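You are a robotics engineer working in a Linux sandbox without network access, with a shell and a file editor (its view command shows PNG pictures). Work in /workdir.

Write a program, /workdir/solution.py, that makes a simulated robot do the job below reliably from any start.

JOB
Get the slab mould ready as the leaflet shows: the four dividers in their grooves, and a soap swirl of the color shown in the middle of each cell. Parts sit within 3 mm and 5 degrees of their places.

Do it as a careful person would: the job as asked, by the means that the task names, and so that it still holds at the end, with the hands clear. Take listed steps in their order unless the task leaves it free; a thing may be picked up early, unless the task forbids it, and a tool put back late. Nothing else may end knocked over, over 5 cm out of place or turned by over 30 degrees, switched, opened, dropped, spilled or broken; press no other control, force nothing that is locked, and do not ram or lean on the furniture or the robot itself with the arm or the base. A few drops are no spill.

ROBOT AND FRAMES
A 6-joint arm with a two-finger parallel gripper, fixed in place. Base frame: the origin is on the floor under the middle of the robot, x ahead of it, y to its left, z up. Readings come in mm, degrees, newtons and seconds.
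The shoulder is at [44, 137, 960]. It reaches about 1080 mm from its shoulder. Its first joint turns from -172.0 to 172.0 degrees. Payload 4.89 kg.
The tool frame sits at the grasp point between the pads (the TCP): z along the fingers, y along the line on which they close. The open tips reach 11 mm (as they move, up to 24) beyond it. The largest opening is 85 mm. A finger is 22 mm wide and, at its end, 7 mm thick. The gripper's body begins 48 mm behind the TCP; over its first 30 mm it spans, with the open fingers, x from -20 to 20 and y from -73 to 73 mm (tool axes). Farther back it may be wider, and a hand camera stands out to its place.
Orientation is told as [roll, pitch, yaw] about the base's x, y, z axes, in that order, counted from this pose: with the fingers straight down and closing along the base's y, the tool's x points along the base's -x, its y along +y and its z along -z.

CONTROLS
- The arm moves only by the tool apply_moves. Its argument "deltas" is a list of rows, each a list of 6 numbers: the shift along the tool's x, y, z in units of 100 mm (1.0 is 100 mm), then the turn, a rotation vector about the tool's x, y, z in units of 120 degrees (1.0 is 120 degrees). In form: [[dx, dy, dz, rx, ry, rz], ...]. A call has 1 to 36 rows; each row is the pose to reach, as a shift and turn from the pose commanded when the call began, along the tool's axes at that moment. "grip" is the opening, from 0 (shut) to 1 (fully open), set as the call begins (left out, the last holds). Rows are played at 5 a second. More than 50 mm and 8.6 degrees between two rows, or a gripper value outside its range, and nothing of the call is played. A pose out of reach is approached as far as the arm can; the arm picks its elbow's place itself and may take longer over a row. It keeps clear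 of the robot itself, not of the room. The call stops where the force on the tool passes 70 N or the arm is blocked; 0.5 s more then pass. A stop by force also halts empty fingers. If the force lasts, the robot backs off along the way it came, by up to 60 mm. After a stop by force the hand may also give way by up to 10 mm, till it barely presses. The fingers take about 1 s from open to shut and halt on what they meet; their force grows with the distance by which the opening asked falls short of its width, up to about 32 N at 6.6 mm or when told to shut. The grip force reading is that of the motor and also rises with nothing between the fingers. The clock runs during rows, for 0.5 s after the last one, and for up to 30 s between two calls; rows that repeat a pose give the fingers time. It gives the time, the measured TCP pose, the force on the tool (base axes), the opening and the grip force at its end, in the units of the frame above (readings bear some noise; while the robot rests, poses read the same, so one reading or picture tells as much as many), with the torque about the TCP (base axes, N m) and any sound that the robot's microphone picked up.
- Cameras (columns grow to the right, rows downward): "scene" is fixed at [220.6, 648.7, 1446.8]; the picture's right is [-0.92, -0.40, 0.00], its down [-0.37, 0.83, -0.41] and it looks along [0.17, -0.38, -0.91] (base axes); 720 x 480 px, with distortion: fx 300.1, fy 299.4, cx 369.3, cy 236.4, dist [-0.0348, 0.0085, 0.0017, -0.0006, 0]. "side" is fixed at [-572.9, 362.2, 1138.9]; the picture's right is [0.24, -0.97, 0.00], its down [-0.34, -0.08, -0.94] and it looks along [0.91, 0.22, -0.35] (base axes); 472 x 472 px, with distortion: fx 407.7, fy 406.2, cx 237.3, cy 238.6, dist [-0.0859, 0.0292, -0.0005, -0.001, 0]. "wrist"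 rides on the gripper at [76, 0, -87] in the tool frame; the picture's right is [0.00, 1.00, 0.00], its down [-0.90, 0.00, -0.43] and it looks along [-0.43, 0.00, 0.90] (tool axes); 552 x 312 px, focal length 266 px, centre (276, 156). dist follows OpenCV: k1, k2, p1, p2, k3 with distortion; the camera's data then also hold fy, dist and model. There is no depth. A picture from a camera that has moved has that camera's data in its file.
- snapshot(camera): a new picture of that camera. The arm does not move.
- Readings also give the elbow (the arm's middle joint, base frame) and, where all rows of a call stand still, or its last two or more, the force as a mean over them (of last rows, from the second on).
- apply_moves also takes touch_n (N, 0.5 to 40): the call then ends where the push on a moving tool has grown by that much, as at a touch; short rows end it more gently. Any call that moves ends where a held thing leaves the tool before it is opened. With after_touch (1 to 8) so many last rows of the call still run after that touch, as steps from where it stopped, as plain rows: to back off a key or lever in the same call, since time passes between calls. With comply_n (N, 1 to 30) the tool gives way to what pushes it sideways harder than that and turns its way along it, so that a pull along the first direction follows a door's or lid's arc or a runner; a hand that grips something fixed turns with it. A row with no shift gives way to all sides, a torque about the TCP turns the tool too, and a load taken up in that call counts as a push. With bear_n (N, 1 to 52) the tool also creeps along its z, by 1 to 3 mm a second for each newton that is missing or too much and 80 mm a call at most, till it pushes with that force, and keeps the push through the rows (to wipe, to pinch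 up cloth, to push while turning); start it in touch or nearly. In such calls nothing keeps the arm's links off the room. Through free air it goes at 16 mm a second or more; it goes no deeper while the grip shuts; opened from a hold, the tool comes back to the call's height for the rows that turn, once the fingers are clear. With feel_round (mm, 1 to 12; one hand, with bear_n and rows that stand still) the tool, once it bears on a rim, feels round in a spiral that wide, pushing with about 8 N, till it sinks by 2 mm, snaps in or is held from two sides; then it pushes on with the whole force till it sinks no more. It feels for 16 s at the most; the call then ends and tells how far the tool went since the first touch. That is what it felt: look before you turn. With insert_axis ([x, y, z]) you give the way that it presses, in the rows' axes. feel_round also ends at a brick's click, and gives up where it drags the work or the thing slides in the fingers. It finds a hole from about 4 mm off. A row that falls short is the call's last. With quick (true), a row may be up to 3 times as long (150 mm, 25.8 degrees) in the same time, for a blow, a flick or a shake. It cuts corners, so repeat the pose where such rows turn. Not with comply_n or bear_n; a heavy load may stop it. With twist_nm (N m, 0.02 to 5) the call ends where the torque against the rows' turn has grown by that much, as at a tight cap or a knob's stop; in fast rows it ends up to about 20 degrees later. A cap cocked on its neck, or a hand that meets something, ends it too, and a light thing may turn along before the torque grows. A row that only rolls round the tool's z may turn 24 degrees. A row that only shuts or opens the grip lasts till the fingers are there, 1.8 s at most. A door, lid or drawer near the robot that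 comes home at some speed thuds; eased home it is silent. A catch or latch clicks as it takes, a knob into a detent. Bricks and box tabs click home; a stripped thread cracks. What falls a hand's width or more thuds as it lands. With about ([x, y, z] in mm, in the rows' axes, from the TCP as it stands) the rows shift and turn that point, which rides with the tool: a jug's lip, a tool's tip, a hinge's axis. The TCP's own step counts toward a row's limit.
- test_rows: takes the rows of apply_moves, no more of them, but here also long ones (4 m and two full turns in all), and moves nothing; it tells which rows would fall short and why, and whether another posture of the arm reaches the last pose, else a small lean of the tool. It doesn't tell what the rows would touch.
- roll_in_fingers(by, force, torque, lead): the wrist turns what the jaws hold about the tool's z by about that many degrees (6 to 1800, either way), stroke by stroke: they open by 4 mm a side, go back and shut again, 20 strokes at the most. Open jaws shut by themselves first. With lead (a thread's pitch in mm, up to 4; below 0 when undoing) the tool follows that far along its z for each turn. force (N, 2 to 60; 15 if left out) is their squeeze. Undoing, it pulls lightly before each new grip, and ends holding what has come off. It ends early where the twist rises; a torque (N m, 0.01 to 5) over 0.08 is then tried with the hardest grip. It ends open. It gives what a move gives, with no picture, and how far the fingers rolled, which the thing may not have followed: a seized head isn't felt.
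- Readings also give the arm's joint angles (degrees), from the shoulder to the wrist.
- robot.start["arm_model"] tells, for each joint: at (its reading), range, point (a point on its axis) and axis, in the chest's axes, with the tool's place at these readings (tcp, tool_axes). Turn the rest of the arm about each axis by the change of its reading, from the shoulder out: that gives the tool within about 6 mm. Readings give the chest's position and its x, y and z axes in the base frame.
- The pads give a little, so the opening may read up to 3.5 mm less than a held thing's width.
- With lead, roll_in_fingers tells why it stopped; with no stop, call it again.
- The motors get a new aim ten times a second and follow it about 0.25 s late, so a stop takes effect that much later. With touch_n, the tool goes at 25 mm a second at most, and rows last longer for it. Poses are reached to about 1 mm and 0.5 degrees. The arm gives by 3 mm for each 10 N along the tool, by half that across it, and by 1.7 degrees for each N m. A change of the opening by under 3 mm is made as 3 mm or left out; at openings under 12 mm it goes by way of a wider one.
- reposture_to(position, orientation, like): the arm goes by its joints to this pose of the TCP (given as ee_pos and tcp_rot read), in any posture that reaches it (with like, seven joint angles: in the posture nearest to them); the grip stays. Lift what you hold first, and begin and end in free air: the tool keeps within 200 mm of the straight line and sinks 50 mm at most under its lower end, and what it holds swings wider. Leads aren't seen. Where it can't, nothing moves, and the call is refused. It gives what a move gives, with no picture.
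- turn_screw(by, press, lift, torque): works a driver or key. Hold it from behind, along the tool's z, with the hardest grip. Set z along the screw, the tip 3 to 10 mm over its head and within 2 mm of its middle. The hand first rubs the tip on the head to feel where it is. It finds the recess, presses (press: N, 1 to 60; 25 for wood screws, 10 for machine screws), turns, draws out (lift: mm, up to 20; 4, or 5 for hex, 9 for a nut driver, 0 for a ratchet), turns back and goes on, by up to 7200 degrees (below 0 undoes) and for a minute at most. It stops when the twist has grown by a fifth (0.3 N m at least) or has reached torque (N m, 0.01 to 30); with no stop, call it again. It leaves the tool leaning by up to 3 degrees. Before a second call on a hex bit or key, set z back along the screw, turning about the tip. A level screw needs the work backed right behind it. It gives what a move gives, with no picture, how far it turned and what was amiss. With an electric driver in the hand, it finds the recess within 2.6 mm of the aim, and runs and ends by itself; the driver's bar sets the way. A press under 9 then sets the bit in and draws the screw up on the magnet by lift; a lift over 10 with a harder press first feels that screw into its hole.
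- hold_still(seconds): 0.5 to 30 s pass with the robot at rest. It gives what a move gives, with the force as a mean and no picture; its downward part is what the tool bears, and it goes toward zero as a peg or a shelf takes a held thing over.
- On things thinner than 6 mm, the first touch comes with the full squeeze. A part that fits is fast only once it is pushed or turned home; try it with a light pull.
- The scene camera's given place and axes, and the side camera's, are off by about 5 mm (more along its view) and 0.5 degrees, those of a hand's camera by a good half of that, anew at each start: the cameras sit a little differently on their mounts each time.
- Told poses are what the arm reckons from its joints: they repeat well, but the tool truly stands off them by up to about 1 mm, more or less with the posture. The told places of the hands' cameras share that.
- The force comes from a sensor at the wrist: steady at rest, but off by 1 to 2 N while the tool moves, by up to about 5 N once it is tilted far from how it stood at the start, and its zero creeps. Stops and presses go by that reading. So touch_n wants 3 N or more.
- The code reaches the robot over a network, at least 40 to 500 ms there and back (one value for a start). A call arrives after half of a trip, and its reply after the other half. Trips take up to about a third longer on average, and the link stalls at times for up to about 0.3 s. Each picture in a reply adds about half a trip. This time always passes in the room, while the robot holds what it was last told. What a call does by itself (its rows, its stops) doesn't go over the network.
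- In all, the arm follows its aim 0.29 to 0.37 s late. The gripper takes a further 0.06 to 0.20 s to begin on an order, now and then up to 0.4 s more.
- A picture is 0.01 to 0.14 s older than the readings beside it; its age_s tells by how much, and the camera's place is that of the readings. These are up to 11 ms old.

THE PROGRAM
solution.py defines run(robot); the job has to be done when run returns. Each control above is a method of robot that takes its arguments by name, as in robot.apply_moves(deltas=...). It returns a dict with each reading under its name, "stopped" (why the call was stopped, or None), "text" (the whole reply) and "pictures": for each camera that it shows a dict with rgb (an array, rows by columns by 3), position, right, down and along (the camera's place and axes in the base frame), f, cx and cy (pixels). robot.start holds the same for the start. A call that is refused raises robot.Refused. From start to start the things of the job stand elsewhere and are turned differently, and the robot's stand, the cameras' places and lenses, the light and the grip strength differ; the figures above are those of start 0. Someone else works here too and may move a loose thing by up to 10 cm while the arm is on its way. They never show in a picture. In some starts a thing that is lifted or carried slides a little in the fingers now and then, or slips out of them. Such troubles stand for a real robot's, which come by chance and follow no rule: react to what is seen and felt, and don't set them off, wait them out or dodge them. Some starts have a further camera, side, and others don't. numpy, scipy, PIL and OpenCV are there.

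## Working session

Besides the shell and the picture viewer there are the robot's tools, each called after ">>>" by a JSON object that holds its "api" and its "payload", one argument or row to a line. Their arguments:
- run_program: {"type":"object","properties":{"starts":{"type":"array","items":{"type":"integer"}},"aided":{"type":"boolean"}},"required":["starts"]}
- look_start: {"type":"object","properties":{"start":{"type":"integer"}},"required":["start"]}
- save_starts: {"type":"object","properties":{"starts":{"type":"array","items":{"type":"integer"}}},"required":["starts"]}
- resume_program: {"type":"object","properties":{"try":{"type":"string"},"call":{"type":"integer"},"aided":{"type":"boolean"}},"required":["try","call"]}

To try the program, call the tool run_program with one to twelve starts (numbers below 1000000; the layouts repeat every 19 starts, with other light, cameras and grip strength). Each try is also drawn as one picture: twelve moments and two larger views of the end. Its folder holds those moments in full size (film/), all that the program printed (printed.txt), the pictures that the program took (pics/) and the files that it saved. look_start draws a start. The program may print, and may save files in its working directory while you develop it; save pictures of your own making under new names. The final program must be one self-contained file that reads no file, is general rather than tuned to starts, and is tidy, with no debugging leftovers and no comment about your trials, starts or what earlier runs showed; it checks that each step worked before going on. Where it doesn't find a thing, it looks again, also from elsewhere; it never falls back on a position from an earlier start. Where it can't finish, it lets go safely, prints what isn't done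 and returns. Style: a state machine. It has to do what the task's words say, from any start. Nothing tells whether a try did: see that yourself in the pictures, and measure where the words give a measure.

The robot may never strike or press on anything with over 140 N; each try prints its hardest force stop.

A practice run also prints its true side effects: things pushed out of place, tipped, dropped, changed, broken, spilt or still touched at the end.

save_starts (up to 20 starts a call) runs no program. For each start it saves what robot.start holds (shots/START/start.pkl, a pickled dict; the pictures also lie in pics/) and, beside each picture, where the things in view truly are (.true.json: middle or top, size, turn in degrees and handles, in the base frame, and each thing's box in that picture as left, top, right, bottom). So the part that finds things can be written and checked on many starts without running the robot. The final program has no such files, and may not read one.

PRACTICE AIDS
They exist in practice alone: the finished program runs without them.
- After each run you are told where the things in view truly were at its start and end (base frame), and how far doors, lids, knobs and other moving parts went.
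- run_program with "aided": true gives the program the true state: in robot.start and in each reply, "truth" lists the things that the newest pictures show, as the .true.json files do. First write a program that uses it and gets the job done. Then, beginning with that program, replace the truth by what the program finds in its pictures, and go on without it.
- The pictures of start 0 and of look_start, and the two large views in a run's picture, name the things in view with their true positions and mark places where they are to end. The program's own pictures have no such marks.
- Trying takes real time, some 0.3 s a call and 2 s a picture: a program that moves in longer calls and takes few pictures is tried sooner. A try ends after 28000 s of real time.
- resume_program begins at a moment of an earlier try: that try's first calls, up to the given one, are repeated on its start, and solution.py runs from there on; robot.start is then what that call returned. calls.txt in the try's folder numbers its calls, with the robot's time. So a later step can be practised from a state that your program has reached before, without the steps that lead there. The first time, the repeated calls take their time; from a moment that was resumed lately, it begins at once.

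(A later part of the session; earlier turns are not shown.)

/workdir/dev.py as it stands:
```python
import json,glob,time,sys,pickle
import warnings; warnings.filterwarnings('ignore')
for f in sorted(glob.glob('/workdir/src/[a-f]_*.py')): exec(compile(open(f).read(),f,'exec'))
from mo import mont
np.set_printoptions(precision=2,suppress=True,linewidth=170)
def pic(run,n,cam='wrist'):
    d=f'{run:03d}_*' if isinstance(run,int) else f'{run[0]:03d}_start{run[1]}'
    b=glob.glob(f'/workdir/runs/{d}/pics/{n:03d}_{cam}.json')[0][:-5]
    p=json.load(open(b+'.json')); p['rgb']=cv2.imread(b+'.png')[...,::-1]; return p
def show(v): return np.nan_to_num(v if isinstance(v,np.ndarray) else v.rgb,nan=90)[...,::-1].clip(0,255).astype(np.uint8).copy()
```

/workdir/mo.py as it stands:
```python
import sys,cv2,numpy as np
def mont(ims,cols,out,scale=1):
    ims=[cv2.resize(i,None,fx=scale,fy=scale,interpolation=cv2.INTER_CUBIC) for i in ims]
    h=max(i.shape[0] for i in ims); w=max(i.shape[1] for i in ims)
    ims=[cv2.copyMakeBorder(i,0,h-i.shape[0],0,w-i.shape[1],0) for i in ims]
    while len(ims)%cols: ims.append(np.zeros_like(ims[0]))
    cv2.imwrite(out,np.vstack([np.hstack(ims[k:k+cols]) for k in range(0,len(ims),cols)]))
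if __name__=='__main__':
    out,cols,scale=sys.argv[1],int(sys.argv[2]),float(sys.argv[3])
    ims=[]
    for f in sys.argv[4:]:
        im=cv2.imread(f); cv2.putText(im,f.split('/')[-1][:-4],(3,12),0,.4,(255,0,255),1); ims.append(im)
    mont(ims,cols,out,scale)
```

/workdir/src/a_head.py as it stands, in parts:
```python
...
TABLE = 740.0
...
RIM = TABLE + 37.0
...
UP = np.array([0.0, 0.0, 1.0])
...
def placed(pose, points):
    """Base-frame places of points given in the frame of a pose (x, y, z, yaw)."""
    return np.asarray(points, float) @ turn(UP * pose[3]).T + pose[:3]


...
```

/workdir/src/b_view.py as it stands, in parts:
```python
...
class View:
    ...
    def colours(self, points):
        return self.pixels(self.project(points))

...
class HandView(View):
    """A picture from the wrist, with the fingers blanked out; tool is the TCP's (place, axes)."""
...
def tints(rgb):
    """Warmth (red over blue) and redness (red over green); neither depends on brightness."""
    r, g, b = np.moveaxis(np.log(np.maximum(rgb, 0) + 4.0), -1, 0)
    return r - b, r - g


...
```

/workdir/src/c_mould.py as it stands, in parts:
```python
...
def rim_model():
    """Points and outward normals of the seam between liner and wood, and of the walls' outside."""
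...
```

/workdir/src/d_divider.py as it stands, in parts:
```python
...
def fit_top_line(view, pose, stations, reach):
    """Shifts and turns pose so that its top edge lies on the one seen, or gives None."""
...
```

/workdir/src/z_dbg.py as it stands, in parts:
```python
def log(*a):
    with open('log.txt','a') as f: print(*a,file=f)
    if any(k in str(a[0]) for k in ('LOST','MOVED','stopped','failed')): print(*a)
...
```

>>> {"api": "run_program", "payload": {
  "starts": [9,10,11,12,13,14,15,16,17,18],
  "aided": true
}}

```text
start 9: the program ran to its end; ended at 604 s after 283 calls; force stops 0; side effects: none; picture: runs/011_start9/film.png
truly, at the start (base frame, mm): slab mould middle [304.0, 583.0, 758.0], turned 3.0 degrees; long divider middle [33.0, 520.0, 766.0], turned 98.0 degrees; short divider middle [-66.0, 506.0, 766.0], turned 98.0 degrees; long divider middle [82.0, 527.0, 766.0], turned 98.0 degrees; short divider middle [-17.0, 513.0, 766.0], turned 98.0 degrees; red soap swirl middle [590.0, 454.0, 757.0], turned -75.0 degrees; yellow soap swirl middle [570.0, 518.0, 757.0], turned -28.0 degrees; green soap swirl middle [549.0, 598.0, 757.0], turned 19.0 degrees; yellow soap swirl middle [640.0, 538.0, 757.0], turned 66.0 degrees; green soap swirl middle [619.0, 617.0, 757.0], turned 113.0 degrees; red soap swirl middle [657.0, 465.0, 757.0], turned 160.0 degrees; green soap swirl middle [700.0, 633.0, 757.0], turned 84.0 degrees; red soap swirl middle [737.0, 495.0, 757.0], turned -160.0 degrees; yellow soap swirl middle [705.0, 561.0, 757.0], turned -59.0 degrees; divider board middle [8.0, 517.0, 749.0], turned 8.0 degrees
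truly, at the end (base frame, mm): slab mould middle [304.0, 583.0, 758.0], turned 3.0 degrees; long divider middle [305.0, 553.0, 771.0], turned 3.0 degrees; short divider middle [267.0, 581.0, 771.0], turned 92.0 degrees; long divider middle [303.0, 613.0, 771.0], turned 3.0 degrees; short divider middle [341.0, 584.0, 771.0], turned 93.0 degrees; red soap swirl middle [377.0, 586.0, 762.0], turned -11.0 degrees; yellow soap swirl middle [381.0, 526.0, 762.0], turned 30.0 degrees; green soap swirl middle [374.0, 646.0, 762.0], turned 59.0 degrees; yellow soap swirl middle [301.0, 642.0, 762.0], turned 126.0 degrees; green soap swirl middle [304.0, 583.0, 762.0], turned 168.0 degrees; red soap swirl middle [307.0, 523.0, 762.0], turned -134.0 degrees; green soap swirl middle [232.0, 518.0, 762.0], turned 141.0 degrees; red soap swirl middle [227.0, 638.0, 762.0], turned -94.0 degrees; yellow soap swirl middle [229.0, 579.0, 762.0], turned 2.0 degrees; divider board middle [8.0, 517.0, 749.0], turned 8.0 degrees; slab mould leaflet middle [463.0, 877.0, 873.0], turned -4.0 degrees
  grasp failed 0.0
The mould is ready: four dividers and nine swirls are in place.

start 10: the program ran to its end; ended at 470 s after 256 calls; force stops 0; side effects: none; picture: runs/011_start10/film.png
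truly, at the start (base frame, mm): slab mould middle [505.0, 270.0, 758.0], turned -38.0 degrees; long divider middle [273.0, 446.0, 766.0], turned 45.0 degrees; short divider middle [202.0, 517.0, 766.0], turned 45.0 degrees; long divider middle [308.0, 411.0, 766.0], turned 45.0 degrees; short divider middle [237.0, 481.0, 766.0], turned 45.0 degrees; red soap swirl middle [572.0, 36.0, 757.0], turned 114.0 degrees; yellow soap swirl middle [619.0, 70.0, 757.0], turned -87.0 degrees; green soap swirl middle [677.0, 129.0, 757.0], turned -40.0 degrees; yellow soap swirl middle [672.0, 20.0, 757.0], turned 7.0 degrees; green soap swirl middle [729.0, 79.0, 757.0], turned 54.0 degrees; red soap swirl middle [619.0, -32.0, 757.0], turned 101.0 degrees; green soap swirl middle [774.0, 35.0, 757.0], turned 148.0 degrees; red soap swirl middle [668.0, -78.0, 757.0], turned -165.0 degrees; yellow soap swirl middle [725.0, -23.0, 757.0], turned -118.0 degrees; swirl board middle [673.0, 24.0, 743.0], turned -44.0 degrees
truly, at the end (base frame, mm): slab mould middle [504.0, 270.0, 758.0], turned -38.0 degrees; long divider middle [486.0, 246.0, 771.0], turned -38.0 degrees; short divider middle [476.0, 293.0, 771.0], turned 52.0 degrees; long divider middle [523.0, 293.0, 771.0], turned -38.0 degrees; short divider middle [533.0, 246.0, 771.0], turned 52.0 degrees; red soap swirl middle [561.0, 224.0, 762.0], turned 167.0 degrees; yellow soap swirl middle [524.0, 177.0, 762.0], turned -28.0 degrees; green soap swirl middle [598.0, 270.0, 762.0], turned 12.0 degrees; yellow soap swirl middle [540.0, 316.0, 762.0], turned 70.0 degrees; green soap swirl middle [504.0, 270.0, 762.0], turned 111.0 degrees; red soap swirl middle [467.0, 223.0, 762.0], turned 170.0 degrees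; green soap swirl middle [408.0, 268.0, 762.0], turned -153.0 degrees; red soap swirl middle [483.0, 362.0, 762.0], turned -93.0 degrees; yellow soap swirl middle [445.0, 314.0, 762.0], turned -52.0 degrees; swirl board middle [673.0, 24.0, 743.0], turned -44.0 degrees; slab mould leaflet middle [774.0, 473.0, 873.0], turned -59.0 degrees
The mould is ready: four dividers and nine swirls are in place.

start 11: the program ran to its end; ended at 460 s after 211 calls; force stops 0; side effects: sm cross0 is still touched; picture: runs/011_start11/film.png
truly, at the start (base frame, mm): slab mould middle [296.0, 682.0, 758.0], turned -83.0 degrees; long divider middle [9.0, 680.0, 766.0], turned 75.0 degrees; short divider middle [-88.0, 706.0, 766.0], turned 75.0 degrees; long divider middle [57.0, 668.0, 766.0], turned 75.0 degrees; short divider middle [-39.0, 693.0, 766.0], turned 75.0 degrees; red soap swirl middle [480.0, 572.0, 757.0], turned -99.0 degrees; yellow soap swirl middle [466.0, 638.0, 757.0], turned 121.0 degrees; green soap swirl middle [501.0, 721.0, 757.0], turned -5.0 degrees; yellow soap swirl middle [559.0, 628.0, 757.0], turned 42.0 degrees; green soap swirl middle [573.0, 709.0, 757.0], turned 89.0 degrees; red soap swirl middle [545.0, 555.0, 757.0], turned 136.0 degrees; green soap swirl middle [634.0, 699.0, 757.0], turned -177.0 degrees; red soap swirl middle [612.0, 545.0, 757.0], turned -130.0 degrees; yellow soap swirl middle [628.0, 623.0, 757.0], turned -83.0 degrees; swirl board middle [558.0, 632.0, 743.0], turned -9.0 degrees
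truly, at the end (base frame, mm): slab mould middle [296.0, 682.0, 758.0], turned -83.0 degrees; long divider middle [266.0, 678.0, 771.0], turned 97.0 degrees; short divider middle [310.0, 563.0, 823.0], turned 6.0 degrees; long divider middle [325.0, 686.0, 771.0], turned 97.0 degrees; short divider middle [300.0, 645.0, 771.0], turned 7.0 degrees; red soap swirl middle [480.0, 572.0, 757.0], turned -99.0 degrees; yellow soap swirl middle [466.0, 638.0, 757.0], turned 121.0 degrees; green soap swirl middle [501.0, 721.0, 757.0], turned -5.0 degrees; yellow soap swirl middle [559.0, 628.0, 757.0], turned 42.0 degrees; green soap swirl middle [573.0, 709.0, 757.0], turned 89.0 degrees; red soap swirl middle [545.0, 555.0, 757.0], turned 136.0 degrees; green soap swirl middle [634.0, 699.0, 757.0], turned -177.0 degrees; red soap swirl middle [612.0, 545.0, 757.0], turned -130.0 degrees; yellow soap swirl middle [628.0, 623.0, 757.0], turned -83.0 degrees; swirl board middle [558.0, 632.0, 743.0], turned -9.0 degrees; divider board middle [-15.0, 687.0, 749.0], turned -15.0 degrees
Not finished: seating a divider failed 14 times.

start 12: the program ran to its end; ended at 544 s after 271 calls; force stops 0; side effects: none; picture: runs/011_start12/film.png
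truly, at the start (base frame, mm): slab mould middle [300.0, 596.0, 758.0], turned 3.0 degrees; long divider middle [-31.0, 585.0, 766.0], turned 77.0 degrees; short divider middle [-128.0, 609.0, 766.0], turned 77.0 degrees; long divider middle [18.0, 574.0, 766.0], turned 77.0 degrees; short divider middle [-79.0, 597.0, 766.0], turned 77.0 degrees; red soap swirl middle [471.0, 444.0, 755.0], turned 173.0 degrees; yellow soap swirl middle [526.0, 504.0, 757.0], turned -51.0 degrees; green soap swirl middle [538.0, 586.0, 757.0], turned -4.0 degrees; yellow soap swirl middle [598.0, 494.0, 757.0], turned 43.0 degrees; green soap swirl middle [610.0, 575.0, 757.0], turned 90.0 degrees; red soap swirl middle [585.0, 421.0, 757.0], turned 137.0 degrees; green soap swirl middle [671.0, 566.0, 757.0], turned -176.0 degrees; red soap swirl middle [652.0, 412.0, 757.0], turned -129.0 degrees; yellow soap swirl middle [666.0, 490.0, 757.0], turned -82.0 degrees; swirl board middle [596.0, 498.0, 743.0], turned -8.0 degrees
truly, at the end (base frame, mm): slab mould middle [300.0, 596.0, 758.0], turned 3.0 degrees; long divider middle [301.0, 567.0, 771.0], turned 3.0 degrees; short divider middle [263.0, 595.0, 771.0], turned 92.0 degrees; long divider middle [298.0, 627.0, 771.0], turned 3.0 degrees; short divider middle [337.0, 598.0, 771.0], turned 93.0 degrees; red soap swirl middle [374.0, 600.0, 762.0], turned -89.0 degrees; yellow soap swirl middle [377.0, 540.0, 762.0], turned 6.0 degrees; green soap swirl middle [371.0, 659.0, 762.0], turned 48.0 degrees; yellow soap swirl middle [297.0, 656.0, 762.0], turned 104.0 degrees; green soap swirl middle [300.0, 596.0, 762.0], turned 146.0 degrees; red soap swirl middle [303.0, 536.0, 762.0], turned -158.0 degrees; green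 soap swirl middle [230.0, 533.0, 762.0], turned -117.0 degrees; red soap swirl middle [224.0, 652.0, 762.0], turned -61.0 degrees; yellow soap swirl middle [227.0, 592.0, 762.0], turned -19.0 degrees; swirl board middle [596.0, 498.0, 743.0], turned -8.0 degrees; slab mould leaflet middle [270.0, 945.0, 873.0], turned -18.0 degrees
The mould is ready: four dividers and nine swirls are in place.

start 13: the program ran to its end; ended at 175 s after 81 calls; force stops 0; side effects: none; picture: runs/011_start13/film.png
truly, at the start (base frame, mm): slab mould middle [313.0, 543.0, 758.0], turned 78.0 degrees; long divider middle [24.0, 457.0, 766.0], turned 73.0 degrees; short divider middle [-72.0, 485.0, 766.0], turned 73.0 degrees; long divider middle [72.0, 443.0, 766.0], turned 73.0 degrees; short divider middle [-24.0, 471.0, 766.0], turned 73.0 degrees; red soap swirl middle [603.0, 372.0, 757.0], turned -86.0 degrees; yellow soap swirl middle [551.0, 434.0, 756.0], turned -85.0 degrees; green soap swirl middle [591.0, 521.0, 757.0], turned 8.0 degrees; yellow soap swirl middle [668.0, 444.0, 757.0], turned 55.0 degrees; green soap swirl middle [663.0, 525.0, 757.0], turned 102.0 degrees; red soap swirl middle [671.0, 369.0, 757.0], turned 149.0 degrees; green soap swirl middle [726.0, 529.0, 757.0], turned -164.0 degrees; red soap swirl middle [738.0, 375.0, 757.0], turned -117.0 degrees; yellow soap swirl middle [736.0, 454.0, 757.0], turned -70.0 degrees; swirl board middle [666.0, 447.0, 743.0], turned 4.0 degrees
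truly, at the end (base frame, mm): slab mould middle [313.0, 542.0, 758.0], turned 78.0 degrees; long divider middle [284.0, 548.0, 771.0], turned 78.0 degrees; short divider middle [-72.0, 485.0, 766.0], turned 73.0 degrees; long divider middle [343.0, 536.0, 771.0], turned 78.0 degrees; short divider middle [109.0, 486.0, 766.0], turned 39.0 degrees; red soap swirl middle [603.0, 372.0, 757.0], turned -86.0 degrees; yellow soap swirl middle [551.0, 434.0, 756.0], turned -85.0 degrees; green soap swirl middle [591.0, 521.0, 757.0], turned 8.0 degrees; yellow soap swirl middle [668.0, 444.0, 757.0], turned 55.0 degrees; green soap swirl middle [663.0, 525.0, 757.0], turned 102.0 degrees; red soap swirl middle [671.0, 369.0, 757.0], turned 149.0 degrees; green soap swirl middle [726.0, 529.0, 757.0], turned -164.0 degrees; red soap swirl middle [738.0, 375.0, 757.0], turned -117.0 degrees; yellow soap swirl middle [736.0, 454.0, 757.0], turned -70.0 degrees; divider board middle [0.0, 464.0, 749.0], turned -17.0 degrees
  travel stopped time: 167.5
ee_pos: [176.6, 491.8, 861.7]
tcp_rot: [0.0, 0.0, 18.3]
ft_force: [0.0, -0.3, 0.0]
torque: [0.04, -0.02, -0.02]
grip_width: 0.0
grasp_force: 32.6
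joint angles: [61.3, 13.9, 0.0, 119.4, 133.2, 90.0, 43.0]
elbow: [103.1, 93.1, 1372.9]
joints allow a turn about the tool's z of: [130.0, -210.0]
chest position: [0.1, -0.1, 960.0]
chest axes: [[1.0, -0.0001, 0.0], [0.0001, 1.0, 0.0], [0.0, 0.0, 1.0]]
stopped in row 10: the held thing left the tool; the commanded pose is now the measured one
  LOST time: 167.5
ee_pos: [176.6, 491.8, 861.7]
tcp_rot: [0.0, 0.0, 18.3]
ft_force: [0.0, -0.3, 0.0]
torque: [0.04, -0.02, -0.02]
grip_width: 0.0
grasp_force: 32.6
joint angles: [61.3, 13.9, 0.0, 119.4, 133.2, 90.0, 43.0]
elbow: [103.1, 93.1, 1372.9]
joints allow a turn about the tool's z of: [130.0, -210.0]
chest position: [0.1, -0.1, 960.0]
chest axes: [[1.0, -0.0001, 0.0], [0.0001, 1.0, 0.0], [0.0, 0.0, 1.0]]
stopped in row 10: the held thing left the tool; the commanded pose is now the measured one
Not finished: lost.

start 14: the program ran to its end; ended at 517 s after 272 calls; force stops 0; side effects: none; picture: runs/011_start14/film.png
truly, at the start (base frame, mm): slab mould middle [618.0, 354.0, 758.0], turned -94.0 degrees; long divider middle [419.0, 565.0, 766.0], turned 54.0 degrees; short divider middle [338.0, 623.0, 766.0], turned 54.0 degrees; long divider middle [460.0, 535.0, 766.0], turned 54.0 degrees; short divider middle [379.0, 594.0, 766.0], turned 54.0 degrees; red soap swirl middle [687.0, 118.0, 757.0], turned -135.0 degrees; yellow soap swirl middle [732.0, 168.0, 757.0], turned -88.0 degrees; green soap swirl middle [791.0, 225.0, 757.0], turned -41.0 degrees; yellow soap swirl middle [784.0, 116.0, 757.0], turned 6.0 degrees; green soap swirl middle [842.0, 174.0, 757.0], turned 53.0 degrees; red soap swirl middle [729.0, 65.0, 757.0], turned 100.0 degrees; green soap swirl middle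 [907.0, 97.0, 757.0], turned -81.0 degrees; red soap swirl middle [777.0, 19.0, 757.0], turned -166.0 degrees; yellow soap swirl middle [836.0, 72.0, 757.0], turned -119.0 degrees; divider board middle [399.0, 579.0, 749.0], turned -36.0 degrees; slab mould leaflet middle [868.0, 534.0, 873.0], turned -48.0 degrees
truly, at the end (base frame, mm): slab mould middle [618.0, 354.0, 758.0], turned -94.0 degrees; long divider middle [588.0, 356.0, 771.0], turned 86.0 degrees; short divider middle [621.0, 391.0, 771.0], turned -4.0 degrees; long divider middle [648.0, 351.0, 771.0], turned 86.0 degrees; short divider middle [615.0, 317.0, 771.0], turned -4.0 degrees; red soap swirl middle [613.0, 280.0, 762.0], turned -138.0 degrees; yellow soap swirl middle [676.0, 350.0, 762.0], turned -95.0 degrees; green soap swirl middle [672.0, 276.0, 762.0], turned -52.0 degrees; yellow soap swirl middle [552.0, 284.0, 762.0], turned 4.0 degrees; green soap swirl middle [617.0, 353.0, 762.0], turned 46.0 degrees; red soap swirl middle [558.0, 358.0, 762.0], turned 102.0 degrees; green soap swirl middle [562.0, 432.0, 762.0], turned -83.0 degrees; red soap swirl middle [682.0, 423.0, 762.0], turned -161.0 degrees; yellow soap swirl middle [622.0, 427.0, 762.0], turned -119.0 degrees; slab mould leaflet middle [868.0, 534.0, 873.0], turned -48.0 degrees; swirl board middle [785.0, 120.0, 743.0], turned -45.0 degrees
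  LOST time: 346.9
ee_pos: [552.6, 285.3, 876.3]
tcp_rot: [-0.1, 0.0, -4.1]
ft_force: [0.3, 0.3, -0.2]
torque: [-0.03, 0.04, 0.0]
grip_width: 0.0
grasp_force: 20.1
joint angles: [16.5, 19.9, 0.0, 108.1, 128.0, 90.1, 20.6]
elbow: [197.0, 47.9, 1360.0]
joints allow a turn about the tool's z of: [150.0, -190.0]
chest position: [0.2, -0.1, 960.1]
chest axes: [[1.0, 0.0001, 0.0], [-0.0001, 1.0, 0.0], [0.0, 0.0, 1.0]]
The mould is ready: four dividers and nine swirls are in place.

start 15: the program ran to its end; ended at 118 s after 136 calls; force stops 0; side effects: none; picture: runs/011_start15/film.png
truly, at the start (base frame, mm): slab mould middle [515.0, 275.0, 758.0], turned -34.0 degrees; long divider middle [304.0, 448.0, 766.0], turned 46.0 degrees; short divider middle [232.0, 517.0, 766.0], turned 46.0 degrees; long divider middle [340.0, 414.0, 766.0], turned 46.0 degrees; short divider middle [268.0, 483.0, 766.0], turned 46.0 degrees; red soap swirl middle [585.0, -5.0, 757.0], turned -143.0 degrees; yellow soap swirl middle [637.0, 37.0, 757.0], turned -96.0 degrees; green soap swirl middle [704.0, 85.0, 757.0], turned -49.0 degrees; yellow soap swirl middle [680.0, -21.0, 757.0], turned -2.0 degrees; green soap swirl middle [747.0, 27.0, 757.0], turned 45.0 degrees; red soap swirl middle [619.0, -64.0, 757.0], turned 92.0 degrees; green soap swirl middle [783.0, -23.0, 757.0], turned 139.0 degrees; red soap swirl middle [684.0, -129.0, 757.0], turned 122.0 degrees; yellow soap swirl middle [725.0, -73.0, 757.0], turned -127.0 degrees; swirl board middle [682.0, -18.0, 743.0], turned -53.0 degrees
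truly, at the end (base frame, mm): slab mould middle [515.0, 275.0, 758.0], turned -34.0 degrees; long divider middle [304.0, 448.0, 766.0], turned 46.0 degrees; short divider middle [232.0, 517.0, 766.0], turned 46.0 degrees; long divider middle [340.0, 414.0, 766.0], turned 46.0 degrees; short divider middle [268.0, 483.0, 766.0], turned 46.0 degrees; red soap swirl middle [585.0, -5.0, 757.0], turned -143.0 degrees; yellow soap swirl middle [637.0, 37.0, 757.0], turned -96.0 degrees; green soap swirl middle [704.0, 85.0, 757.0], turned -49.0 degrees; yellow soap swirl middle [680.0, -21.0, 757.0], turned -2.0 degrees; green soap swirl middle [747.0, 27.0, 757.0], turned 45.0 degrees; red soap swirl middle [619.0, -64.0, 757.0], turned 92.0 degrees; green soap swirl middle [783.0, -23.0, 757.0], turned 139.0 degrees; red soap swirl middle [684.0, -129.0, 757.0], turned 122.0 degrees; yellow soap swirl middle [725.0, -73.0, 757.0], turned -127.0 degrees; divider board middle [286.0, 465.0, 749.0], turned -44.0 degrees
Not finished: fetching a long divider failed 12 times.

start 16: the program ran to its end; ended at 525 s after 267 calls; force stops 0; side effects: none; picture: runs/011_start16/film.png
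truly, at the start (base frame, mm): slab mould middle [341.0, 594.0, 758.0], turned 6.0 degrees; long divider middle [20.0, 533.0, 766.0], turned 101.0 degrees; short divider middle [-79.0, 514.0, 766.0], turned 101.0 degrees; long divider middle [69.0, 543.0, 766.0], turned 101.0 degrees; short divider middle [-29.0, 524.0, 766.0], turned 101.0 degrees; red soap swirl middle [544.0, 455.0, 757.0], turned -101.0 degrees; yellow soap swirl middle [553.0, 521.0, 757.0], turned -54.0 degrees; green soap swirl middle [570.0, 602.0, 757.0], turned -7.0 degrees; yellow soap swirl middle [625.0, 508.0, 757.0], turned 40.0 degrees; green soap swirl middle [641.0, 588.0, 757.0], turned 87.0 degrees; red soap swirl middle [609.0, 435.0, 757.0], turned 134.0 degrees; green soap swirl middle [702.0, 576.0, 757.0], turned -179.0 degrees; red soap swirl middle [675.0, 423.0, 757.0], turned -132.0 degrees; yellow soap swirl middle [693.0, 500.0, 757.0], turned -85.0 degrees
truly, at the end (base frame, mm): slab mould middle [341.0, 593.0, 758.0], turned 6.0 degrees; long divider middle [344.0, 563.0, 771.0], turned 6.0 degrees; short divider middle [304.0, 588.0, 771.0], turned 96.0 degrees; long divider middle [338.0, 623.0, 771.0], turned 6.0 degrees; short divider middle [378.0, 596.0, 771.0], turned 96.0 degrees; red soap swirl middle [415.0, 600.0, 762.0], turned -37.0 degrees; yellow soap swirl middle [421.0, 541.0, 762.0], turned 15.0 degrees; green soap swirl middle [408.0, 659.0, 762.0], turned 50.0 degrees; yellow soap swirl middle [334.0, 652.0, 762.0], turned 104.0 degrees; green soap swirl middle [341.0, 593.0, 762.0], turned 143.0 degrees; red soap swirl middle [347.0, 534.0, 762.0], turned -157.0 degrees; green soap swirl middle [273.0, 526.0, 762.0], turned -115.0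 degrees; red soap swirl middle [261.0, 644.0, 762.0], turned -60.0 degrees; yellow soap swirl middle [268.0, 585.0, 762.0], turned -18.0 degrees; slab mould leaflet middle [440.0, 874.0, 873.0], turned 9.0 degrees; swirl board middle [624.0, 511.0, 743.0], turned -11.0 degrees
The mould is ready: four dividers and nine swirls are in place.

start 17: the program ran to its end; ended at 514 s after 295 calls; force stops 0; side effects: none; picture: runs/011_start17/film.png
truly, at the start (base frame, mm): slab mould middle [378.0, 590.0, 758.0], turned 21.0 degrees; long divider middle [67.0, 573.0, 766.0], turned 70.0 degrees; short divider middle [-27.0, 607.0, 766.0], turned 70.0 degrees; long divider middle [114.0, 556.0, 766.0], turned 70.0 degrees; short divider middle [20.0, 590.0, 766.0], turned 70.0 degrees; red soap swirl middle [593.0, 484.0, 757.0], turned -94.0 degrees; yellow soap swirl middle [595.0, 551.0, 757.0], turned -47.0 degrees; green soap swirl middle [603.0, 633.0, 757.0], turned 0.0 degrees; yellow soap swirl middle [668.0, 546.0, 757.0], turned 47.0 degrees; green soap swirl middle [675.0, 627.0, 757.0], turned 94.0 degrees; red soap swirl middle [660.0, 472.0, 757.0], turned 141.0 degrees; green soap swirl middle [785.0, 598.0, 756.0], turned 130.0 degrees; red soap swirl middle [727.0, 467.0, 757.0], turned -125.0 degrees; yellow soap swirl middle [737.0, 546.0, 757.0], turned -78.0 degrees; divider board middle [44.0, 581.0, 749.0], turned -20.0 degrees
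truly, at the end (base frame, mm): slab mould middle [378.0, 590.0, 758.0], turned 21.0 degrees; long divider middle [389.0, 561.0, 771.0], turned 21.0 degrees; short divider middle [344.0, 576.0, 771.0], turned 111.0 degrees; long divider middle [368.0, 618.0, 771.0], turned 21.0 degrees; short divider middle [413.0, 603.0, 771.0], turned 111.0 degrees; red soap swirl middle [447.0, 615.0, 762.0], turned -4.0 degrees; yellow soap swirl middle [469.0, 559.0, 762.0], turned 28.0 degrees; green soap swirl middle [426.0, 671.0, 762.0], turned 69.0 degrees; yellow soap swirl middle [358.0, 645.0, 762.0], turned 136.0 degrees; green soap swirl middle [378.0, 589.0, 762.0], turned 168.0 degrees; red soap swirl middle [399.0, 534.0, 762.0], turned -134.0 degrees; green soap swirl middle [331.0, 506.0, 762.0], turned -150.0 degrees; red soap swirl middle [288.0, 619.0, 762.0], turned -40.0 degrees; yellow soap swirl middle [309.0, 562.0, 762.0], turned 3.0 degrees; swirl board middle [666.0, 550.0, 743.0], turned -4.0 degrees; slab mould leaflet middle [500.0, 933.0, 873.0], turned 0.0 degrees
  grasp failed 0.0
The mould is ready: four dividers and nine swirls are in place.

start 18: the program ran to its end; ended at 50 s after 34 calls; force stops 0; side effects: none; picture: runs/011_start18/film.png
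truly, at the start (base frame, mm): slab mould middle [523.0, 290.0, 758.0], turned -53.0 degrees; long divider middle [288.0, 409.0, 766.0], turned 44.0 degrees; short divider middle [219.0, 481.0, 766.0], turned 44.0 degrees; long divider middle [323.0, 373.0, 766.0], turned 44.0 degrees; short divider middle [254.0, 445.0, 766.0], turned 44.0 degrees; red soap swirl middle [620.0, 86.0, 757.0], turned -147.0 degrees; yellow soap swirl middle [675.0, 126.0, 757.0], turned -100.0 degrees; green soap swirl middle [711.0, 207.0, 755.0], turned 36.0 degrees; yellow soap swirl middle [715.0, 65.0, 757.0], turned -6.0 degrees; green soap swirl middle [784.0, 110.0, 757.0], turned 41.0 degrees; red soap swirl middle [652.0, 26.0, 757.0], turned 88.0 degrees; green soap swirl middle [818.0, 57.0, 757.0], turned 135.0 degrees; red soap swirl middle [734.0, -59.0, 755.0], turned -21.0 degrees; yellow soap swirl middle [757.0, 11.0, 757.0], turned -131.0 degrees; divider board middle [271.0, 427.0, 749.0], turned -46.0 degrees
truly, at the end (base frame, mm): slab mould middle [523.0, 290.0, 758.0], turned -53.0 degrees; long divider middle [288.0, 409.0, 766.0], turned 44.0 degrees; short divider middle [219.0, 481.0, 766.0], turned 44.0 degrees; long divider middle [536.0, 312.0, 785.0], turned -47.0 degrees; short divider middle [254.0, 445.0, 766.0], turned 44.0 degrees; red soap swirl middle [620.0, 86.0, 757.0], turned -147.0 degrees; yellow soap swirl middle [675.0, 126.0, 757.0], turned -100.0 degrees; green soap swirl middle [711.0, 207.0, 755.0], turned 36.0 degrees; yellow soap swirl middle [715.0, 65.0, 757.0], turned -6.0 degrees; green soap swirl middle [784.0, 110.0, 757.0], turned 41.0 degrees; red soap swirl middle [652.0, 26.0, 757.0], turned 88.0 degrees;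 green soap swirl middle [818.0, 57.0, 757.0], turned 135.0 degrees; red soap swirl middle [734.0, -59.0, 755.0], turned -21.0 degrees; yellow soap swirl middle [757.0, 11.0, 757.0], turned -131.0 degrees; divider board middle [271.0, 427.0, 749.0], turned -46.0 degrees; slab mould leaflet middle [823.0, 542.0, 873.0], turned -40.0 degrees
  travel stopped time: 45.7
ee_pos: [524.8, 338.0, 861.7]
tcp_rot: [-0.2, -0.2, -53.6]
ft_force: [0.3, 0.0, 0.2]
torque: [0.02, 0.04, 0.0]
grip_width: 0.0
grasp_force: 18.8
joint angles: [22.6, 21.8, 0.0, 107.9, 129.6, 90.2, 76.2]
elbow: [202.8, 67.1, 1355.1]
joints allow a turn about the tool's z of: [90.0, -250.0]
chest position: [-0.1, -0.1, 960.1]
chest axes: [[1.0, 0.0, 0.0], [0.0, 1.0, 0.0], [0.0, 0.0, 1.0]]
stopped in row 16: the held thing left the tool; the commanded pose is now the measured one
  LOST time: 45.7
ee_pos: [524.8, 338.0, 861.7]
tcp_rot: [-0.2, -0.2, -53.6]
ft_force: [0.3, 0.0, 0.2]
torque: [0.02, 0.04, 0.0]
grip_width: 0.0
grasp_force: 18.8
joint angles: [22.6, 21.8, 0.0, 107.9, 129.6, 90.2, 76.2]
elbow: [202.8, 67.1, 1355.1]
joints allow a turn about the tool's z of: [90.0, -250.0]
chest position: [-0.1, -0.1, 960.1]
chest axes: [[1.0, 0.0, 0.0], [0.0, 1.0, 0.0], [0.0, 0.0, 1.0]]
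stopped in row 16: the held thing left the tool; the commanded pose is now the measured one
Not finished: lost.
```

```bash
cd /workdir && for s in 9 17; do echo == $s; grep -B4 -A8 "grasp failed" runs/011_start$s/log.txt | cut -c1-230; done; echo == 11; grep -A40 -m1 "fetch_divider 1[6-9][0-9]" runs/011_start11/log.txt | cut -c1-200 | head -30; echo == 15; head -14 runs/011_start15/log.txt
```

```text
== 9
STATE choose_swirl 349.4
STATE fetch_swirl 349.4
  swirl ('green', array([550.7, 598.7, 757.1]), 0.0) [('green soap swirl', [549.0, 598.0, 757.0], 0)]
  grip [550.7 598.7 775.1] [ 0.   0.   0.  40.7]
  grasp failed 0.0
STATE choose_swirl 366.9
  swirls [('green', array([584., 540.])), ('red', array([738., 496.])), ('green', array([621., 618.])), ('yellow', array([641., 538.])), ('green', array([702., 634.])), ('yellow', array([706., 562.]))]
STATE choose_swirl 369.6
STATE fetch_swirl 369.6
  swirl ('green', array([584.2, 539.6, 757. ]), 0.2) [('green soap swirl', [583.0, 539.0, 757.0], 0)]
  grip [584.2 539.6 775. ] [ 0.   0.   0.  35.6]
STATE set_swirl 383.2
  in hand [ 0.  0. 18.] [ 0.7 -0.3 18. ] 0.9 30.1 [(array([ 0.8,  0.2, 17.6]), 0)]
== 17
STATE choose_swirl 333.9
STATE fetch_swirl 333.9
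  swirl ('yellow', array([668.7, 546.8, 755.7]), 0.4) [('yellow soap swirl', [668.0, 546.0, 757.0], 0), ('swirl board', [666.0, 550.0, 743.0], 0)]
  grip [668.7 546.8 773.7] [ 0.   0.   0.  32.6]
  grasp failed 0.0
STATE choose_swirl 348.6
  swirls [('yellow', array([590., 507.])), ('green', array([676., 628.])), ('yellow', array([729., 543.])), ('green', array([781., 597.])), ('green', array([599., 627.]))]
STATE choose_swirl 350.4
STATE fetch_swirl 350.4
  swirl ('yellow', array([590.1, 508.1, 755.8]), 0.2) [('yellow soap swirl', [590.0, 507.0, 757.0], 0)]
  grip [590.1 508.1 773.8] [ 0.   0.   0.  33.3]
STATE set_swirl 361.0
  in hand [ 0.  0. 18.] [ 0.5  0.2 18. ] 1.3 29.6 [(array([ 2.3, -0.1, 17.4]), 0)]
== 11
STATE fetch_divider 196.1
  divider [-86.3 713.7 786.   75.5] [-86.98 705.   786.    75.15]
  astride [-86.98 705.   786.    75.15] [-86.39 706.06 786.    75.18]
STATE carry_divider 215.0
  carried [-12.55   0.     4.3 ] [-11.25   0.07   4.3 ] [(array([-11.8,  -0.2,  23.1]), 0)]
STATE line_up_divider 218.6
STATE regrip_divider 222.6
  stood [-0.   0.  -0.3]
  astride [310.24 563.49 816.84   6.95] [308.37 562.74 816.84   6.65]
STATE line_up_divider 242.8
STATE regrip_divider 246.4
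  stood [ 0.  -0.  -0.7]
  astride [310.24 563.49 816.84   6.95] [310.7  562.56 816.84   6.72]
STATE line_up_divider 267.1
STATE regrip_divider 270.8
  stood [-0.  -0.   0.3]
  astride [310.24 563.49 816.84   6.95] [310.53 563.28 816.84   6.73]
STATE line_up_divider 291.1
STATE regrip_divider 294.8
  stood [ 0.  -0.   0.1]
  astride [310.24 563.49 816.84   6.95] [310.67 563.52 816.84   6.6 ]
STATE line_up_divider 314.9
STATE regrip_divider 318.6
  stood [ 0.  -0.  -0.3]
  astride [310.24 563.49 816.84   6.95] [309.91 562.84 816.84   6.68]
STATE line_up_divider 339.1
STATE regrip_divider 342.7
  stood [ 0.  -0.  -0.2]
  astride [310.24 563.49 816.84   6.95] [310.89 563.64 816.84   7.13]
STATE line_up_divider 362.9
== 15
STATE survey 0.0
STATE calibrate_camera 4.7
  calibrated [ -1.3   -0.57 -10.53  -0.09   0.22  -0.11] [515.39 274.98 777.   -34.12] 0.22 [0.91 1.   1.11]
STATE inspect 19.8
STATE fetch_divider 23.1
  divider [348.8 418.6 786.   45.9] None
  divider [348.2 422.2 786.   46.3] None
  divider [348.2 421.7 786.   46.4] None
  divider [348.  421.8 786.   46.3] None
STATE fetch_divider 31.8
  divider [348.6 418.3 786.   45.9] None
  divider [347.9 422.5 786.   46.2] None
  divider [348.3 422.1 786.   46.3] None
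  divider [348.3 422.1 786.   46.2] None
```

```bash
cd /workdir && grep -n "" runs/011_start11/calls.txt | awk '$0 ~ /21[5-9]\.|22[0-4]\./' | cut -c1-160 | head; ls runs/011_start15/pics/*wrist.png | sed -n 9,12p; grep -c . runs/011_start11/calls.txt; head -3 runs/011_start11/calls.txt
```

```text
107:107 215.0 s apply_moves
108:108 218.6 s apply_moves
109:109 218.9 s snapshot
110:110 220.2 s apply_moves
111:111 222.6 s apply_moves
runs/011_start15/pics/020_wrist.png
runs/011_start15/pics/022_wrist.png
runs/011_start15/pics/024_wrist.png
runs/011_start15/pics/026_wrist.png
211
1 4.3 s apply_moves
2 4.5 s snapshot
3 6.9 s apply_moves
```

```bash
cd /workdir && ls runs/011_start11/pics/ | grep -E "^1(0|1|2).*png" | tr '\n' ' '; python3 mo.py v/a.png 3 1 runs/011_start11/pics/{109,112}_wrist.png runs/011_start15/pics/0{20,22,24}_wrist.png runs/011_start11/pics/104_wrist.png;  grep calibrated runs/011_start*/log.txt | cut -c1-140
```

```text
102_wrist.png 105_wrist.png 111_wrist.png 115_wrist.png 122_wrist.png 124_wrist.png 127_wrist.png runs/011_start10/log.txt:  calibrated [-0.64  2.3  -2.45  0.02  0.07 -0.03] [504.99 270.43 777.   -38.48] 0.17 [0.93 0.99 1.1 ]
runs/011_start11/log.txt:  calibrated [ 0.19  0.24 -2.12 -0.28 -0.39  0.19] [296.44 681.38 777.   -83.07] 0.15 [0.94 0.97 1.11]
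runs/011_start12/log.txt:  calibrated [ 1.46  1.36  3.84 -0.2   0.21  0.16] [300.5  596.19 777.     2.72] 0.16 [1.01 0.97 1.01]
runs/011_start13/log.txt:  calibrated [ 0.44  2.18 -5.05  0.02 -0.02  0.06] [ 313.18  543.26  777.   -101.77] 0.28 [1.01 0.99 1.  ]
runs/011_start14/log.txt:  calibrated [ 1.12  0.24  4.04 -0.46 -0.38  0.21] [618.35 353.49 777.   -94.13] 0.15 [0.96 0.99 1.05]
runs/011_start15/log.txt:  calibrated [ -1.3   -0.57 -10.53  -0.09   0.22  -0.11] [515.39 274.98 777.   -34.12] 0.22 [0.91 1.   1.11]
runs/011_start16/log.txt:  calibrated [ 1.08 -1.46  0.08 -0.   -0.1   0.24] [341.62 592.99 777.     6.27] 0.11 [0.95 0.99 1.07]
runs/011_start17/log.txt:  calibrated [ 0.53  1.58 -6.57  0.29 -0.34 -0.12] [378.11 590.83 777.    21.1 ] 0.14 [0.97 0.99 1.05]
runs/011_start18/log.txt:  calibrated [ 1.95 -0.04  0.28 -0.14  0.06 -0.07] [523.13 290.   777.   -53.33] 0.2 [0.98 0.96 1.07]
runs/011_start9/log.txt:  calibrated [-0.7   0.38 -3.3  -0.03  0.6   0.16] [304.76 583.23 777.     2.82] 0.36 [0.93 0.98 1.11][ WARN:0@0.014] global loadsave.cpp:275 findDecoder imread_('runs/011_start11/pics/109_wrist.png'): can't open/read file: check file path/integrity
[ WARN:0@0.014] global loadsave.cpp:275 findDecoder imread_('runs/011_start11/pics/112_wrist.png'): can't open/read file: check file path/integrity
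[ WARN:0@0.034] global loadsave.cpp:275 findDecoder imread_('runs/011_start11/pics/104_wrist.png'): can't open/read file: check file path/integrity
Traceback (most recent call last):
  File "/workdir/mo.py", line 13, in <module>
    mont(ims,cols,out,scale)
    ~~~~^^^^^^^^^^^^^^^^^^^^
  File "/workdir/mo.py", line 3, in mont
    ims=[cv2.resize(i,None,fx=scale,fy=scale,interpolation=cv2.INTER_CUBIC) for i in ims]
         ~~~~~~~~~~^^^^^^^^^^^^^^^^^^^^^^^^^^^^^^^^^^^^^^^^^^^^^^^^^^^^^^^^
cv2.error: OpenCV(4.12.0) /io/opencv/modules/imgproc/src/resize.cpp:4208: error: (-215:Assertion failed) !ssize.empty() in function 'resize'
```

View /workdir/v/a.png

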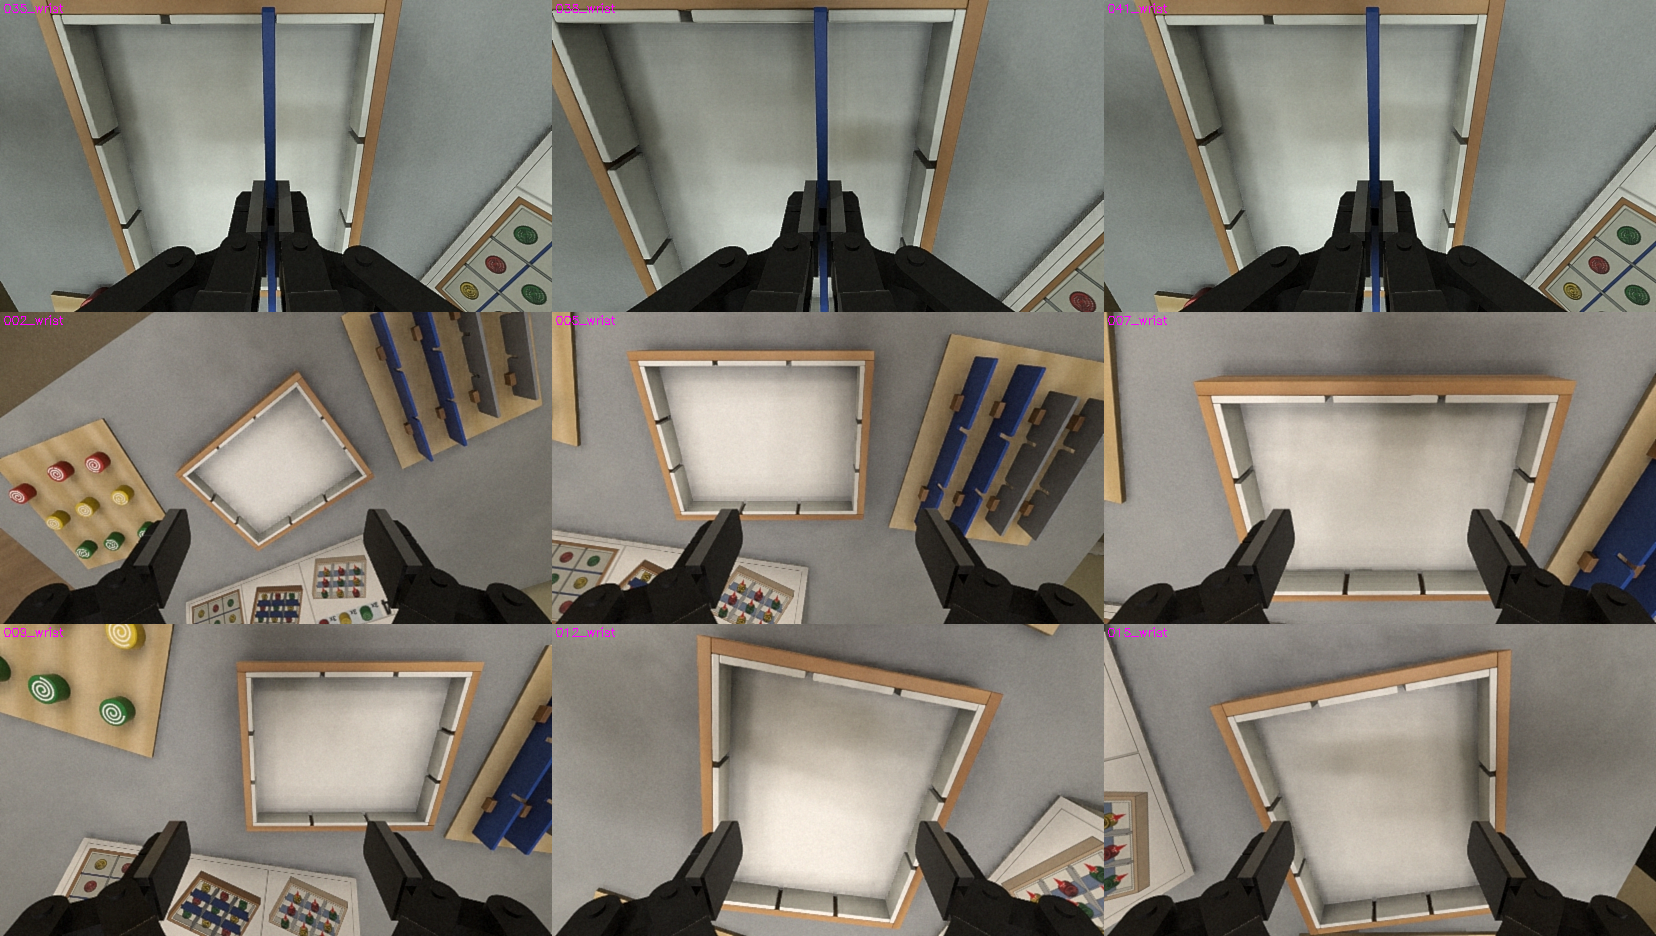

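```bash
cd /workdir && sed -i "s/    ims=\[\]$/    ims=[]; import os; os.path.exists(out) and os.remove(out)/" mo.py && python3 mo.py v/a.png 3 1 runs/011_start11/pics/{111,115,124}_wrist.png runs/011_start15/pics/0{20,22,24}_wrist.png
```

```text
(no output)
```

View /workdir/v/a.png

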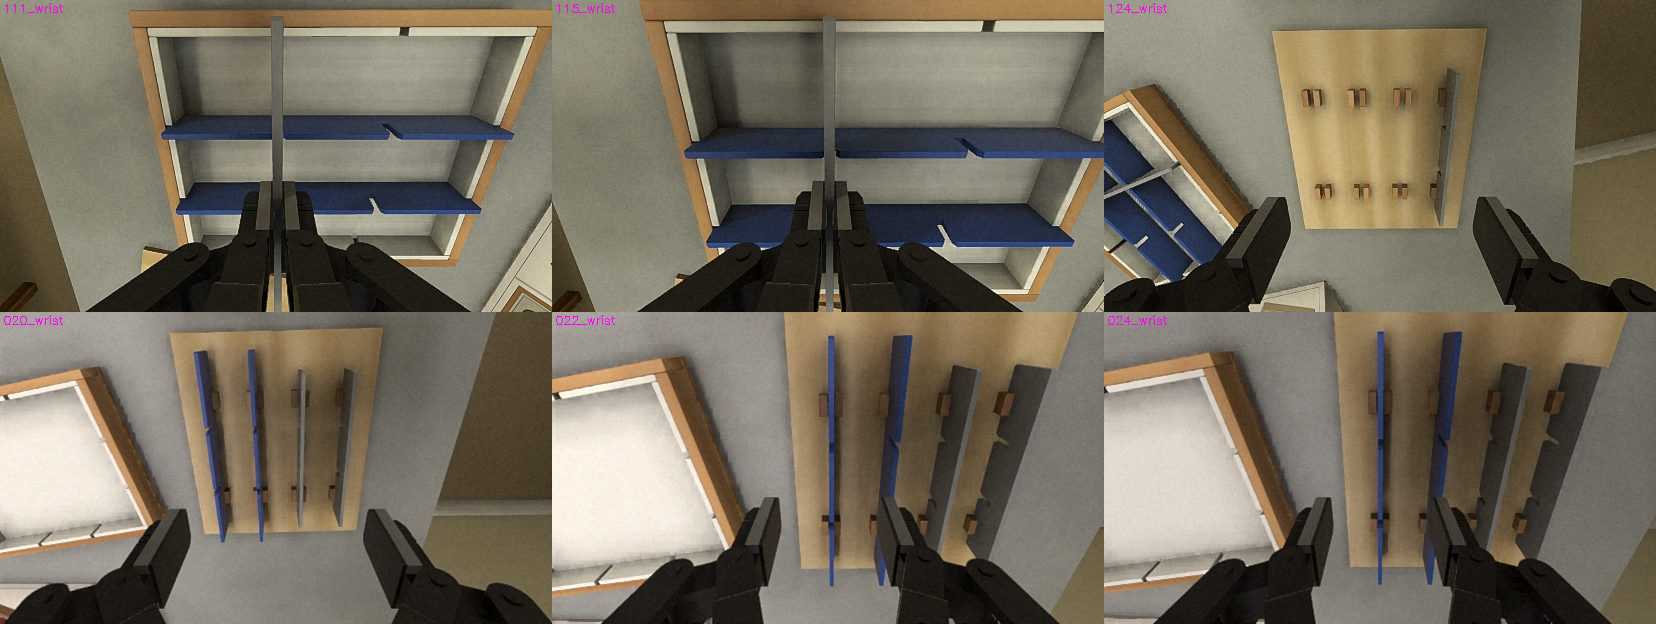

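```bash
cd /workdir && ls runs/011_start11/pics/ | grep -E "^1(2|3|4|5).*png" | tr '\n' ' '; cat > t1.py <<'E'
from dev import *
mount=np.array([-1.3,-0.57,-10.53,-0.09,0.22,-0.11]); bal=np.array([.91,1,1.11],np.float32)
v=HandView(pic((11,15),22),mount,bal,50,4)
g=np.array([348.8,418.6,786.,45.9]); half=113
p=fit_top_line(v,g,np.arange(20-half,half-30,2.0),7); print(p)
shifts=np.arange(-33,10,2.)
print(tints(v.colours(placed(p,np.c_[shifts-half,0*shifts,0*shifts])))[0])
print(v.colours(placed(p,np.c_[shifts-half,0*shifts,0*shifts]))[[3,8,12,20]])
E
python3 t1.py; python3 mo.py v/a.png 2 1.5 runs/011_start11/pics/{137,141}_wrist.png
```

```text
122_wrist.png 124_wrist.png 127_wrist.png 130_wrist.png 136_wrist.png 144_wrist.png 156_wrist.png [347.17 420.17 786.    46.51]
[  nan   nan   nan   nan   nan   nan  0.25  0.26  0.25  0.24  0.26  0.15 -0.99 -0.9  -0.88 -0.9  -0.9  -0.89 -0.89 -0.94 -0.92 -0.93]
[[   nan    nan    nan]
 [164.01 154.43 126.43]
 [ 42.56  61.62 120.9 ]
 [ 55.33  77.73 145.  ]][ WARN:0@0.008] global loadsave.cpp:275 findDecoder imread_('runs/011_start11/pics/137_wrist.png'): can't open/read file: check file path/integrity
[ WARN:0@0.008] global loadsave.cpp:275 findDecoder imread_('runs/011_start11/pics/141_wrist.png'): can't open/read file: check file path/integrity
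Traceback (most recent call last):
  File "/workdir/mo.py", line 13, in <module>
    mont(ims,cols,out,scale)
    ~~~~^^^^^^^^^^^^^^^^^^^^
  File "/workdir/mo.py", line 3, in mont
    ims=[cv2.resize(i,None,fx=scale,fy=scale,interpolation=cv2.INTER_CUBIC) for i in ims]
         ~~~~~~~~~~^^^^^^^^^^^^^^^^^^^^^^^^^^^^^^^^^^^^^^^^^^^^^^^^^^^^^^^^
cv2.error: OpenCV(4.12.0) /io/opencv/modules/imgproc/src/resize.cpp:4208: error: (-215:Assertion failed) !ssize.empty() in function 'resize'
```

```bash
cd /workdir && cat > t1.py <<'E'
from dev import *
import re
def info(run,s):
    t=open(f'runs/{run:03d}_start{s}/log.txt').read()
    m=re.search(r'calibrated \[(.*?)\] \[(.*?)\] \S+ \[(.*?)\]',t)
    return [np.array(g.split(),float) for g in m.groups()]
for s in (9,11,12,15,17):
    mount,mould,bal=info(11,s)
    ns=sorted(int(f.split('/')[-1][:3]) for f in glob.glob(f'runs/011_start{s}/pics/*wrist.png'))[1:40:2]
    out=[];o2=[];o3=[]
    for n in ns:
        v=HandView(pic((11,s),n),mount,np.ones(3,np.float32),85,4)
        points, normals, outer = rim_model()
        c=v.colours(placed(mould,points[outer] + 25.0 * normals[outer] - UP * (RIM - TABLE)))
        w=tints(c)[0]; w=w[np.abs(w)<.4]
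        out.append(np.median(w) if len(w)>10 else np.nan)
        w,r=tints(cv2.blur(v.rgb,(5,5))[::3,::3]); ok=(np.abs(w)<.4)&(np.abs(r)<.15)&(v.rgb[::3,::3,1]>70)&(v.rgb[::3,::3].max(2)<245)
        o2.append(np.percentile(w[ok],20))
    print(s,np.round(out,2)); print('  ',np.round(o2,2))
E
python3 t1.py; python3 mo.py v/a.png 2 1.5 runs/011_start11/pics/{136,144}_wrist.png
```

```text
9 [0.16 0.22 0.23 0.15 0.15 0.15 0.2  0.15 0.15 0.2  0.19 0.15 0.16 0.19 0.15 0.16 0.29 0.2  0.2  0.14]
   [0.15 0.15 0.15 0.15 0.14 0.14 0.15 0.15 0.15 0.15 0.15 0.15 0.16 0.14 0.14 0.16 0.14 0.14 0.14 0.14]
11 [0.15 0.15 0.17 0.14 0.14 0.14 0.13 0.13 0.13 0.19 0.16 0.16 0.14  nan 0.18 0.14  nan 0.2  0.21 0.2 ]
   [0.13 0.14 0.13 0.13 0.13 0.13 0.14 0.13 0.13 0.13 0.14 0.14 0.12 0.13 0.13 0.12 0.16 0.12 0.12 0.12]
12 [-0.    0.05  0.05 -0.02 -0.01 -0.02  0.05 -0.02 -0.02  0.05  0.13 -0.02 -0.01  0.08  0.16  0.16 -0.01   nan  0.03 -0.02]
   [-0.01 -0.01 -0.01 -0.01 -0.01 -0.01 -0.01 -0.01 -0.01 -0.01  0.   -0.01 -0.01 -0.01 -0.01 -0.01 -0.01  0.06 -0.01 -0.01]
15 [0.12 0.14 0.11 0.06 0.08 0.07 0.07 0.07 0.08 0.08 0.08 0.07 0.08 0.08 0.08 0.07 0.07 0.07 0.07 0.07]
   [0.07 0.07 0.07 0.07 0.07 0.08 0.07 0.08 0.08 0.08 0.08 0.07 0.08 0.08 0.08 0.08 0.07 0.07 0.08 0.08]
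17 [0.08 0.1  0.1  0.07 0.08 0.07 0.18 0.07 0.07 0.14 0.17 0.07 0.07 0.21 0.1  0.1  0.07 0.08 0.17 0.09]
   [0.07 0.07 0.07 0.07 0.06 0.06 0.07 0.07 0.07 0.07 0.07 0.07 0.07 0.07 0.07 0.07 0.07 0.07 0.07 0.07]
```

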